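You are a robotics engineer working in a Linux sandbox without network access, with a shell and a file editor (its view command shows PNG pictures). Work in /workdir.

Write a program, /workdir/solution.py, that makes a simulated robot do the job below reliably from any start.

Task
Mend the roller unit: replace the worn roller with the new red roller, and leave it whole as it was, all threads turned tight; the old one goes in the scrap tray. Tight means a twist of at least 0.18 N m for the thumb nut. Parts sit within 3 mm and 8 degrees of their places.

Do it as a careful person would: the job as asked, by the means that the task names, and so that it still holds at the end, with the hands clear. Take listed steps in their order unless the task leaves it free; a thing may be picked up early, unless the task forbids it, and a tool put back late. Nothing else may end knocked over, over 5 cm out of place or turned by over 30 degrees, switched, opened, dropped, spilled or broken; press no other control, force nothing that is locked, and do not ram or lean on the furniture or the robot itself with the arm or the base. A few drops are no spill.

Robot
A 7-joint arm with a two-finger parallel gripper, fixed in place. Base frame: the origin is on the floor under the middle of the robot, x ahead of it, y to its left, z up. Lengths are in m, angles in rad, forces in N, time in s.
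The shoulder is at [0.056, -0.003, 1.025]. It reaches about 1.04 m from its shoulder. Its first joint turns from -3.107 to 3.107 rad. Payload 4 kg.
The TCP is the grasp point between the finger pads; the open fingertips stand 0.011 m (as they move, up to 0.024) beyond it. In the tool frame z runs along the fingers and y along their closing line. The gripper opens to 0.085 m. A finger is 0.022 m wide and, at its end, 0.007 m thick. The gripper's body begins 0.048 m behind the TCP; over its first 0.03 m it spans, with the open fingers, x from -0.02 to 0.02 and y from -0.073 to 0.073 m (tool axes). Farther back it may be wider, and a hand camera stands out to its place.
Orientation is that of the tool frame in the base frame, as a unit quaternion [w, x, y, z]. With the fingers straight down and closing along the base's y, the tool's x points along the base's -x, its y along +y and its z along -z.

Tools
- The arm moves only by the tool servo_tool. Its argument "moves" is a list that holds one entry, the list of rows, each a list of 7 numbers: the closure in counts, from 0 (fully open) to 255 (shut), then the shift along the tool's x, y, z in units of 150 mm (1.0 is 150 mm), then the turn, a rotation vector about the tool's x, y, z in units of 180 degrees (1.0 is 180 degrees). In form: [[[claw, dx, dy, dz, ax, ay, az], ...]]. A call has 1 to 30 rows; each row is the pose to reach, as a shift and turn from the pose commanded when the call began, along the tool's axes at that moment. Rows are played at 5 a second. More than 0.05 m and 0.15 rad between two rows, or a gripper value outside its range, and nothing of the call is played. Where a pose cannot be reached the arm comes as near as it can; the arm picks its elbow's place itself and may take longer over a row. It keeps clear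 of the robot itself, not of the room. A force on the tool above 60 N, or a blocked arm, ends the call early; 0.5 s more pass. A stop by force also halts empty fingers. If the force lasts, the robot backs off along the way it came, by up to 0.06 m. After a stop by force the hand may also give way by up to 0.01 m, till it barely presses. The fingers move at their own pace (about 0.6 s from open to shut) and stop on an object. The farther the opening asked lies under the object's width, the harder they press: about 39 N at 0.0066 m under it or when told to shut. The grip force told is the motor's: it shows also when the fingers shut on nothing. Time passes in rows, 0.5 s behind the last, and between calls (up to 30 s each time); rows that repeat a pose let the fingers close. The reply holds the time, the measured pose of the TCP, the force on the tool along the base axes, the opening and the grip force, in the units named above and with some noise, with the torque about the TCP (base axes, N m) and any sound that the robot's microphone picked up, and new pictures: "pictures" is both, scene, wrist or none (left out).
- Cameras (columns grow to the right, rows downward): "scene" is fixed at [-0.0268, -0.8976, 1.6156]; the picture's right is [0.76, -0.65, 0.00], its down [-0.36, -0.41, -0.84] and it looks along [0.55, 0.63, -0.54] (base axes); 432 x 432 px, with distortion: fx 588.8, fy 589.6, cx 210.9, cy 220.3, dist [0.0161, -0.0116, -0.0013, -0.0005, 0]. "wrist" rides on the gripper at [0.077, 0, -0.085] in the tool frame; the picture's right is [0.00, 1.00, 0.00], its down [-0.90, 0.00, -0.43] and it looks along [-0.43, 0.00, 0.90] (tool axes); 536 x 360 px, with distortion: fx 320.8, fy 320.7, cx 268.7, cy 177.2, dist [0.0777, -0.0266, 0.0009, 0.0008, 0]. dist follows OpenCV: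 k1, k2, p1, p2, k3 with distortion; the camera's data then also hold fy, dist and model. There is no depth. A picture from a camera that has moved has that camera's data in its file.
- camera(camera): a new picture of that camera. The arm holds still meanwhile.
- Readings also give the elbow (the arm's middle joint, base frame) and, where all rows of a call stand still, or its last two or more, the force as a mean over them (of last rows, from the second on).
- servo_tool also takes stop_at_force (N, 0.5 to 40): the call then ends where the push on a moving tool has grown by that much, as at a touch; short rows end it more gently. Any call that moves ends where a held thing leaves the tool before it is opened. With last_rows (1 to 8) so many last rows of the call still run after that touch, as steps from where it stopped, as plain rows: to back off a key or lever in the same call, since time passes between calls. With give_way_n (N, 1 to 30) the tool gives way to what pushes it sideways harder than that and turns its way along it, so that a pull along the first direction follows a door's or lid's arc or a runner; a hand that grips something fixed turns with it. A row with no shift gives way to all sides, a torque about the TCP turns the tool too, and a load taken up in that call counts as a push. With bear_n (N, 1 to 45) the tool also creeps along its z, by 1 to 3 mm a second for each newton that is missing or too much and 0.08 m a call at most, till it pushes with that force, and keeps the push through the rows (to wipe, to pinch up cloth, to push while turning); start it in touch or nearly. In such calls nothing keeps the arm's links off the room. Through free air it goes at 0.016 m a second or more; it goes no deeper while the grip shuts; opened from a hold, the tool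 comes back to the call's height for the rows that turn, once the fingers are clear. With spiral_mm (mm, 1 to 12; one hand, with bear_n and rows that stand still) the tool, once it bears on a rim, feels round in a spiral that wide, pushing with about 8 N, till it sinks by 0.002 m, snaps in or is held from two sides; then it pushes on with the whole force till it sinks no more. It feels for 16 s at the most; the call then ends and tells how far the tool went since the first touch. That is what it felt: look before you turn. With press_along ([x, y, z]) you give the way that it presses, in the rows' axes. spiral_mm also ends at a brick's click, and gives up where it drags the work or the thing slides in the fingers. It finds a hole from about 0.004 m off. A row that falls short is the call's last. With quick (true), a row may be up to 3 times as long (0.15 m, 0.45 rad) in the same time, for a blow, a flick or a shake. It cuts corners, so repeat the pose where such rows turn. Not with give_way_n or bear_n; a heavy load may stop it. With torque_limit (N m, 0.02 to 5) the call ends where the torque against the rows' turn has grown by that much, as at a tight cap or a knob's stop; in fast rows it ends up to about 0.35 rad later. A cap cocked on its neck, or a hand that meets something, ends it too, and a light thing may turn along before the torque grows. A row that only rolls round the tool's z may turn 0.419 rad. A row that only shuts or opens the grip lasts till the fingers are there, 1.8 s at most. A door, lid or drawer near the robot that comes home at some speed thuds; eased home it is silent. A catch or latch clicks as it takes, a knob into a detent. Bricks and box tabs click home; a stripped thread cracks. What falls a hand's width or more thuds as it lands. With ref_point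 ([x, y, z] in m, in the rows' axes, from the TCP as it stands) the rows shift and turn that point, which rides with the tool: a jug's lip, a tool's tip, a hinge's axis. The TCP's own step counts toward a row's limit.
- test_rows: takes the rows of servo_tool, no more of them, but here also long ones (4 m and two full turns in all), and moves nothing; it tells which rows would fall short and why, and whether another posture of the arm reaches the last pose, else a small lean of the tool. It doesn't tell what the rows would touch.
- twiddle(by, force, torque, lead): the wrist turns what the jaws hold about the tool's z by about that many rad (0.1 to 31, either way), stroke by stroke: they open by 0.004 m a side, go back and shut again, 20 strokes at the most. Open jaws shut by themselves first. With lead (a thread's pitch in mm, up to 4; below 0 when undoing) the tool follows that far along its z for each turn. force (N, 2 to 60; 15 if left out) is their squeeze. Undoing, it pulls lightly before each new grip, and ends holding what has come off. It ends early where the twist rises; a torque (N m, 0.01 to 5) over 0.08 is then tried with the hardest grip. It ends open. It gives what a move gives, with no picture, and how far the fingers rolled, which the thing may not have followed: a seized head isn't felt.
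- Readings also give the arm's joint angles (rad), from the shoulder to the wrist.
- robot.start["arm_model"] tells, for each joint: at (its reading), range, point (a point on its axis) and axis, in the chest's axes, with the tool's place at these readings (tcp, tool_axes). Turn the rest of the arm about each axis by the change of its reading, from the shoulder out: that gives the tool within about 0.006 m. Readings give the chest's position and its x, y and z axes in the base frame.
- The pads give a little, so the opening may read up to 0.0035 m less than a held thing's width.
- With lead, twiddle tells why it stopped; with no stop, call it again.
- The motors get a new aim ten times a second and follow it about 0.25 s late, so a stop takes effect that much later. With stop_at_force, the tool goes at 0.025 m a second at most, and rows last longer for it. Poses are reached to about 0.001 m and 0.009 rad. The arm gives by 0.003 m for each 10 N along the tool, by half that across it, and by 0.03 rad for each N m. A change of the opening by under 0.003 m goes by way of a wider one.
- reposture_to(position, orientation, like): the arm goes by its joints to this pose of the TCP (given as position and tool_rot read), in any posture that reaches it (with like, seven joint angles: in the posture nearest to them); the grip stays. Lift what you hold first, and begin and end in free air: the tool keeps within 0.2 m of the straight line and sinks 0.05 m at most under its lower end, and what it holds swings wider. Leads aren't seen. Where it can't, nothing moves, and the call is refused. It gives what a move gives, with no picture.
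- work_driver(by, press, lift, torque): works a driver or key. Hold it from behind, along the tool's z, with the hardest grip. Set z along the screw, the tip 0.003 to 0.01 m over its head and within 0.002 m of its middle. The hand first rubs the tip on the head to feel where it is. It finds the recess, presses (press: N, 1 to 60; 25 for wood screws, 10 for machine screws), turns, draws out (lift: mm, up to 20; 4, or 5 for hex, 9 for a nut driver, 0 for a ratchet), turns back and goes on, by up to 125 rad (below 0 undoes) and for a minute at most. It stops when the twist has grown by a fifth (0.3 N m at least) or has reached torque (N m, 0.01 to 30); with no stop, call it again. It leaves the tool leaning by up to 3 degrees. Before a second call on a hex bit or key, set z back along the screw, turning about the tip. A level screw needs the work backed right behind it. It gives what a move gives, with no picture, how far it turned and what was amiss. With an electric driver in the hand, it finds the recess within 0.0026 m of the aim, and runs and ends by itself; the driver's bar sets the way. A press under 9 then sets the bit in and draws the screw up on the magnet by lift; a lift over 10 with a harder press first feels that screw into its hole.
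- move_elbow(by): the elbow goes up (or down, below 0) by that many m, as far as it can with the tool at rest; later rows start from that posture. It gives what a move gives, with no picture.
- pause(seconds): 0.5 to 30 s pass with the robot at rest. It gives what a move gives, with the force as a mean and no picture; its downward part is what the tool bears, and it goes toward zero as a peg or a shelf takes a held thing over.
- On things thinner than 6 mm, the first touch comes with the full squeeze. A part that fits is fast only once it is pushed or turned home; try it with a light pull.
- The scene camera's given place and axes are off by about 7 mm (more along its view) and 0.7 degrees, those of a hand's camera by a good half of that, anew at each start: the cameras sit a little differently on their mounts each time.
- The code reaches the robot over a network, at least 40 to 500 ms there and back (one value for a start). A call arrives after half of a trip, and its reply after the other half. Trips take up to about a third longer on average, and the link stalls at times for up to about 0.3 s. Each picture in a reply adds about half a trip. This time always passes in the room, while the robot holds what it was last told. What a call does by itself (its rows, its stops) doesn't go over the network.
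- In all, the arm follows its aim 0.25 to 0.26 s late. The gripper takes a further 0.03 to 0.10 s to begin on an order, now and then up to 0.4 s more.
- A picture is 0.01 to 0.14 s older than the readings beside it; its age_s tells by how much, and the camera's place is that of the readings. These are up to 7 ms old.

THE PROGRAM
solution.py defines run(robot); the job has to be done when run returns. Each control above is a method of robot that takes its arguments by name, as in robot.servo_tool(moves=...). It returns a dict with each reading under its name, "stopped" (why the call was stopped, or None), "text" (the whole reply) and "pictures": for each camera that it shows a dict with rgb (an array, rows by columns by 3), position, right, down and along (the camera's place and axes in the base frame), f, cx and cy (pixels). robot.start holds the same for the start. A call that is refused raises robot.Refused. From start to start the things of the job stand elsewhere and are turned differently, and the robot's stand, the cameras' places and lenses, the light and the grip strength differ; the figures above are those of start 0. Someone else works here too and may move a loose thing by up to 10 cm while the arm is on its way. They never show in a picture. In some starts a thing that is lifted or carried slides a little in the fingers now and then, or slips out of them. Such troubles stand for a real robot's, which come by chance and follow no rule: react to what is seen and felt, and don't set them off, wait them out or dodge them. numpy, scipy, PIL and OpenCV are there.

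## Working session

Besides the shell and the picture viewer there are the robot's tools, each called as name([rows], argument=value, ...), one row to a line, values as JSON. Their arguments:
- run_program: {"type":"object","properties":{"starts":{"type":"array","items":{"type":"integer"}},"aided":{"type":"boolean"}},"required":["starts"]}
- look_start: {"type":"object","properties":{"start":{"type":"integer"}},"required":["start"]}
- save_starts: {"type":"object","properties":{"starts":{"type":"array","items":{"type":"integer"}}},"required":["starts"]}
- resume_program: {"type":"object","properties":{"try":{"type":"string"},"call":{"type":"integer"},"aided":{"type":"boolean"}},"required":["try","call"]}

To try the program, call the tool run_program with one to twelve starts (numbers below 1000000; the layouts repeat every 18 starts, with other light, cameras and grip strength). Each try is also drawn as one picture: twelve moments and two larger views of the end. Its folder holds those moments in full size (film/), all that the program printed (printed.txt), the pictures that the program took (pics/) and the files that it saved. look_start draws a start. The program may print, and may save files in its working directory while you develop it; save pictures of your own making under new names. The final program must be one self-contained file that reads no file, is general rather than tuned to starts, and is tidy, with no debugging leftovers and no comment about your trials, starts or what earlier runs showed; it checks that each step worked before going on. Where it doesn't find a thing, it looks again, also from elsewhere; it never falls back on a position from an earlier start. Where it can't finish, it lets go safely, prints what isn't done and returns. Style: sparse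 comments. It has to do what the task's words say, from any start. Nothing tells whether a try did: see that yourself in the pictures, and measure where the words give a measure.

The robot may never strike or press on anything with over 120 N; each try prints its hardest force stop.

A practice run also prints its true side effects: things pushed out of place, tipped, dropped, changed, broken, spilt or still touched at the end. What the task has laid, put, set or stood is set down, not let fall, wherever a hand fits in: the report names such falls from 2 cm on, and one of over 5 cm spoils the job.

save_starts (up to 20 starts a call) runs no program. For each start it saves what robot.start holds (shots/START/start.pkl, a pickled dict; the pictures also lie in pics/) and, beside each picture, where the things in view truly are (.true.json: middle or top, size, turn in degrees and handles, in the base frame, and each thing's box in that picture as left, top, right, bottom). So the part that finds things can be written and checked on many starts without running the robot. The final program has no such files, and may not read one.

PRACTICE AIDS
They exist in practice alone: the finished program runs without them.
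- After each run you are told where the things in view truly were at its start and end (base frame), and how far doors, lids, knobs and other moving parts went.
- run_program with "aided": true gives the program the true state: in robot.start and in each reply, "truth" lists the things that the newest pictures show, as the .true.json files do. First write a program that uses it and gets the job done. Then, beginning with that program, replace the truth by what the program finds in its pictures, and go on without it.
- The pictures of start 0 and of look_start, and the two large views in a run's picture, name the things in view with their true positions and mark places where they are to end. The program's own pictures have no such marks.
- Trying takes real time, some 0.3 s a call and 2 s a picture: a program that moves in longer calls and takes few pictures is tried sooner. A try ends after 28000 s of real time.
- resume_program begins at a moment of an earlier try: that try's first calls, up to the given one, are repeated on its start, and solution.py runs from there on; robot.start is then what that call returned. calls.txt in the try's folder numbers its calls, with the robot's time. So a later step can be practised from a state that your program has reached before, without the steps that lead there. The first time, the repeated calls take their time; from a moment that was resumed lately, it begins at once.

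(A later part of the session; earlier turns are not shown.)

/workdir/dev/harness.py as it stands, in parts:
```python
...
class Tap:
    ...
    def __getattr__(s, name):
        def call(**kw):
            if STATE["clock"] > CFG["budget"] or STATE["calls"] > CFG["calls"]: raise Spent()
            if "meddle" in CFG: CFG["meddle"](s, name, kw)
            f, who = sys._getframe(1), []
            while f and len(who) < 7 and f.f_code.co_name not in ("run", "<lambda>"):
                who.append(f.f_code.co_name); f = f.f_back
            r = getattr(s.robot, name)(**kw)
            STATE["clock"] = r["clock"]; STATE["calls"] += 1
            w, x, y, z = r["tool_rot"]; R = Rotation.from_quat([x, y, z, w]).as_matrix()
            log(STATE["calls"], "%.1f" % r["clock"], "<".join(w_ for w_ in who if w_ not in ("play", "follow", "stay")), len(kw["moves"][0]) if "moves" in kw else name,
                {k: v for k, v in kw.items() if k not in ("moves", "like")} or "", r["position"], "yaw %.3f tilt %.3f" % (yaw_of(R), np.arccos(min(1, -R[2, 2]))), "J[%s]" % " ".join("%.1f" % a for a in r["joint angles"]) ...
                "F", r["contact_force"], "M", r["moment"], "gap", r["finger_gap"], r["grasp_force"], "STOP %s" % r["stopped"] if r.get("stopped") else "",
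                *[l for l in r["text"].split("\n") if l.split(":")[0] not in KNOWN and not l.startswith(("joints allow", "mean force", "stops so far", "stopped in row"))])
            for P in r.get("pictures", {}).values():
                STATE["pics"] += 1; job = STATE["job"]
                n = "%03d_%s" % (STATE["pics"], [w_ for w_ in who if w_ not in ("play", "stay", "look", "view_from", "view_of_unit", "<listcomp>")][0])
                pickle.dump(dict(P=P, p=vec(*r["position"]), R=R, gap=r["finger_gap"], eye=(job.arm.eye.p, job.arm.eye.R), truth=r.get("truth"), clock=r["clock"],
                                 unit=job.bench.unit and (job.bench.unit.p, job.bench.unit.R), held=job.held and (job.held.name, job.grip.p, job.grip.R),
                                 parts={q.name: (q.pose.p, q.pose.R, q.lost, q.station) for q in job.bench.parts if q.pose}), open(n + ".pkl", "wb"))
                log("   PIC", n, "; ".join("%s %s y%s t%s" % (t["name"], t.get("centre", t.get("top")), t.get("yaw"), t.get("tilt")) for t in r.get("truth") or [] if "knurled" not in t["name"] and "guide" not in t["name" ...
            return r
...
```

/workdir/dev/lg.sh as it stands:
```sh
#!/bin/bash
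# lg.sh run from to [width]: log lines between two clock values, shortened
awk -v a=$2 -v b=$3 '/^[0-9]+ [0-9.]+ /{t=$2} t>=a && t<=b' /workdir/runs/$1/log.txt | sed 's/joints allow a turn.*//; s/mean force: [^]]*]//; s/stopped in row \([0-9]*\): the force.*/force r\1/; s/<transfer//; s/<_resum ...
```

run_program(starts=[4,6,9,14], aided=true)

```text
start 4: the program ran to its end; ended at 858 s after 332 calls; force stops 0; side effects: none; picture: runs/025_start4/film.png
truly, at the start (base frame, m): red roller middle [0.672, -0.32, 0.765], turned -159.0 degrees; knurled roller middle [0.66, -0.05, 0.791], turned -90.0 degrees; guide roller middle [0.66, -0.094, 0.791], turned -90.0 degrees; top plate middle [0.66, -0.05, 0.834], turned -90.0 degrees; finger guard middle [0.66, -0.05, 0.855], turned -90.0 degrees; thumb nut middle [0.66, 0.038, 0.857], turned -90.0 degrees; thumb nut middle [0.66, -0.138, 0.857], turned -90.0 degrees; worn roller middle [0.66, -0.006, 0.791], turned -90.0 degrees; unit scrap top [0.639, 0.3, 0.744], turned -125.0 degrees; scrap tray middle [0.639, 0.3, 0.759], turned -125.0 degrees
truly, at the end (base frame, m): red roller middle [0.672, -0.32, 0.765], turned -159.0 degrees; knurled roller middle [0.66, -0.05, 0.791], turned -90.0 degrees; guide roller middle [0.66, -0.094, 0.791], turned -90.0 degrees; thrust collar middle [0.586, -0.215, 0.744], turned -90.0 degrees; thrust collar middle [0.66, -0.05, 0.82], turned -90.0 degrees; thrust collar middle [0.66, -0.094, 0.82], turned -90.0 degrees; top plate middle [0.379, -0.05, 0.748], turned -90.0 degrees; finger guard middle [0.451, -0.049, 0.75], turned -90.0 degrees; spacer sleeve middle [0.535, 0.086, 0.747], turned -90.0 degrees; spacer sleeve middle [0.534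, -0.222, 0.747], turned -90.0 degrees; thumb nut middle [0.476, 0.091, 0.748], turned 92.0 degrees; thumb nut middle [0.539, -0.173, 0.748], turned 156.0 degrees; worn roller middle [0.657, -0.009, 0.849], turned -85.0 degrees; unit scrap top [0.639, 0.3, 0.744], turned -125.0 degrees; scrap tray middle [0.639, 0.3, 0.759], turned -125.0 degrees; roller unit leaflet middle [0.899, 0.041, 0.873], turned -96.0 degrees
355 right thumb nut: it slipped out of the fingers
547 DROP worn roller ['travel', 'view_from', 'tray_views']
550 worn roller: it slipped out of the fingers
856 Stopped: the worn roller is not to be found
856 Not done: put the worn roller in the scrap tray; fit the red roller; fit the thrust collar; fit the top plate; fit the right spacer sleeve; fit the left spacer sleeve; fi
clock 858 calls 332 pics 60

start 6: the program ran to its end; ended at 868 s after 190 calls; force stops 0; side effects: unit nut0 on the floor; picture: runs/025_start6/film.png
truly, at the start (base frame, m): red roller middle [0.626, -0.112, 0.765], turned -83.0 degrees; knurled roller middle [0.71, -0.15, 0.791], turned -90.0 degrees; guide roller middle [0.71, -0.194, 0.791], turned -90.0 degrees; top plate middle [0.71, -0.15, 0.834], turned -90.0 degrees; finger guard middle [0.71, -0.15, 0.855], turned -90.0 degrees; spacer sleeve middle [0.71, -0.062, 0.838], turned -90.0 degrees; spacer sleeve middle [0.71, -0.238, 0.838], turned -90.0 degrees; thumb nut middle [0.71, -0.062, 0.857], turned -90.0 degrees; thumb nut middle [0.71, -0.238, 0.857], turned -90.0 degrees; worn roller middle [0.71, -0.106, 0.791], turned -90.0 degrees; unit scrap top [0.602, 0.171, 0.744], turned -91.0 degrees; scrap tray middle [0.602, 0.171, 0.759], turned -91.0 degrees
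truly, at the end (base frame, m): red roller middle [0.626, -0.112, 0.765], turned -83.0 degrees; knurled roller middle [0.71, -0.15, 0.791], turned -90.0 degrees; guide roller middle [0.71, -0.194, 0.791], turned -90.0 degrees; top plate middle [0.71, -0.15, 0.834], turned -90.0 degrees; finger guard middle [0.71, -0.15, 0.855], turned -90.0 degrees; worn roller middle [0.71, -0.106, 0.791], turned -90.0 degrees; unit scrap top [0.602, 0.171, 0.744], turned -91.0 degrees; scrap tray middle [0.602, 0.171, 0.759], turned -91.0 degrees
234 DROP left thumb nut ['travel', 'set_down', 'park']
239 left thumb nut: it slipped out of the fingers
861 Stopped: the left thumb nut is not to be found
861 Not done: take off the left thumb nut; take off the right thumb nut; take off the finger guard; take off the left spacer sleeve; take off the right spacer sleeve; take of
clock 868 calls 190 pics 48

start 9: the program ran to its end; ended at 1341 s after 557 calls; force stops 0; side effects: none; picture: runs/025_start9/film.png
truly, at the start (base frame, m): red roller middle [0.66, -0.228, 0.765], turned -143.0 degrees; knurled roller middle [0.66, -0.05, 0.791], turned -90.0 degrees; guide roller middle [0.66, -0.094, 0.791], turned -90.0 degrees; top plate middle [0.66, -0.05, 0.834], turned -90.0 degrees; finger guard middle [0.66, -0.05, 0.855], turned -90.0 degrees; spacer sleeve middle [0.66, 0.038, 0.838], turned -90.0 degrees; thumb nut middle [0.66, 0.038, 0.857], turned -90.0 degrees; thumb nut middle [0.66, -0.138, 0.857], turned -90.0 degrees; worn roller middle [0.66, -0.006, 0.791], turned -90.0 degrees; unit scrap top [0.683, 0.231, 0.744], turned -98.0 degrees
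truly, at the end (base frame, m): red roller middle [0.66, -0.007, 0.791], turned -143.0 degrees; knurled roller middle [0.66, -0.05, 0.791], turned -90.0 degrees; guide roller middle [0.66, -0.094, 0.791], turned -90.0 degrees; top plate middle [0.661, -0.05, 0.834], turned -90.0 degrees; finger guard middle [0.66, -0.051, 0.855], turned -90.0 degrees; spacer sleeve middle [0.66, 0.038, 0.838], turned -90.0 degrees; thumb nut middle [0.66, 0.038, 0.857], turned -105.0 degrees; thumb nut middle [0.66, -0.138, 0.857], turned 64.0 degrees; worn roller middle [0.685, 0.231, 0.76], turned -98.0 degrees; unit scrap top [0.683, 0.231, 0.744], turned -98.0 degrees; scrap tray middle [0.683, 0.231, 0.759], turned -98.0 degrees; roller unit leaflet middle [0.956, -0.072, 0.873], turned -84.0 degrees
356 DROP right thumb nut ['travel', 'set_down', 'park']
361 right thumb nut: it slipped out of the fingers
550 DROP right spacer sleeve ['travel', 'set_down', 'park']
553 right spacer sleeve: it slipped out of the fingers
677 DROP worn roller ['travel', 'view_from', 'tray_views']
682 worn roller: it slipped out of the fingers
784 DROP thrust collar ['travel', 'insert', 'transfer']
788 thrust collar: it slipped out of the fingers
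clock 1341 calls 557 pics 65

start 14: the program ran to its end; ended at 1368 s after 541 calls; force stops 0; side effects: unit worn roller was dropped, not set down; picture: runs/025_start14/film.png
truly, at the start (base frame, m): red roller middle [0.743, -0.356, 0.765], turned -101.0 degrees; knurled roller middle [0.66, -0.05, 0.791], turned -90.0 degrees; guide roller middle [0.66, -0.094, 0.791], turned -90.0 degrees; top plate middle [0.66, -0.05, 0.834], turned -90.0 degrees; finger guard middle [0.66, -0.05, 0.855], turned -90.0 degrees; thumb nut middle [0.66, 0.038, 0.857], turned -90.0 degrees; thumb nut middle [0.66, -0.138, 0.857], turned -90.0 degrees; worn roller middle [0.66, -0.006, 0.791], turned -90.0 degrees; unit scrap top [0.759, 0.233, 0.744], turned -72.0 degrees
truly, at the end (base frame, m): red roller middle [0.66, -0.006, 0.791], turned -116.0 degrees; knurled roller middle [0.66, -0.05, 0.791], turned -90.0 degrees; guide roller middle [0.66, -0.094, 0.791], turned -90.0 degrees; top plate middle [0.66, -0.049, 0.834], turned -90.0 degrees; finger guard middle [0.66, -0.05, 0.855], turned -90.0 degrees; thumb nut middle [0.66, 0.038, 0.857], turned 103.0 degrees; thumb nut middle [0.66, -0.138, 0.857], turned -55.0 degrees; worn roller middle [0.762, 0.274, 0.76], turned 3.0 degrees; unit scrap top [0.759, 0.233, 0.744], turned -72.0 degrees; scrap tray middle [0.759, 0.233, 0.759], turned -72.0 degrees
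219 DROP left thumb nut ['travel', 'set_down', 'park']
222 left thumb nut: it slipped out of the fingers
440 DROP finger guard ['travel', 'set_down', 'park']
443 finger guard: it slipped out of the fingers
489 finger guard: it lay too close to its neighbours to be gripped
726 DROP worn roller ['travel', 'set_down', 'scrap']
730 worn roller: it slipped out of the fingers
973 DROP right thumb nut ['travel', 'insert', 'transfer']
978 right thumb nut: it slipped out of the fingers
clock 1368 calls 541 pics 67
```

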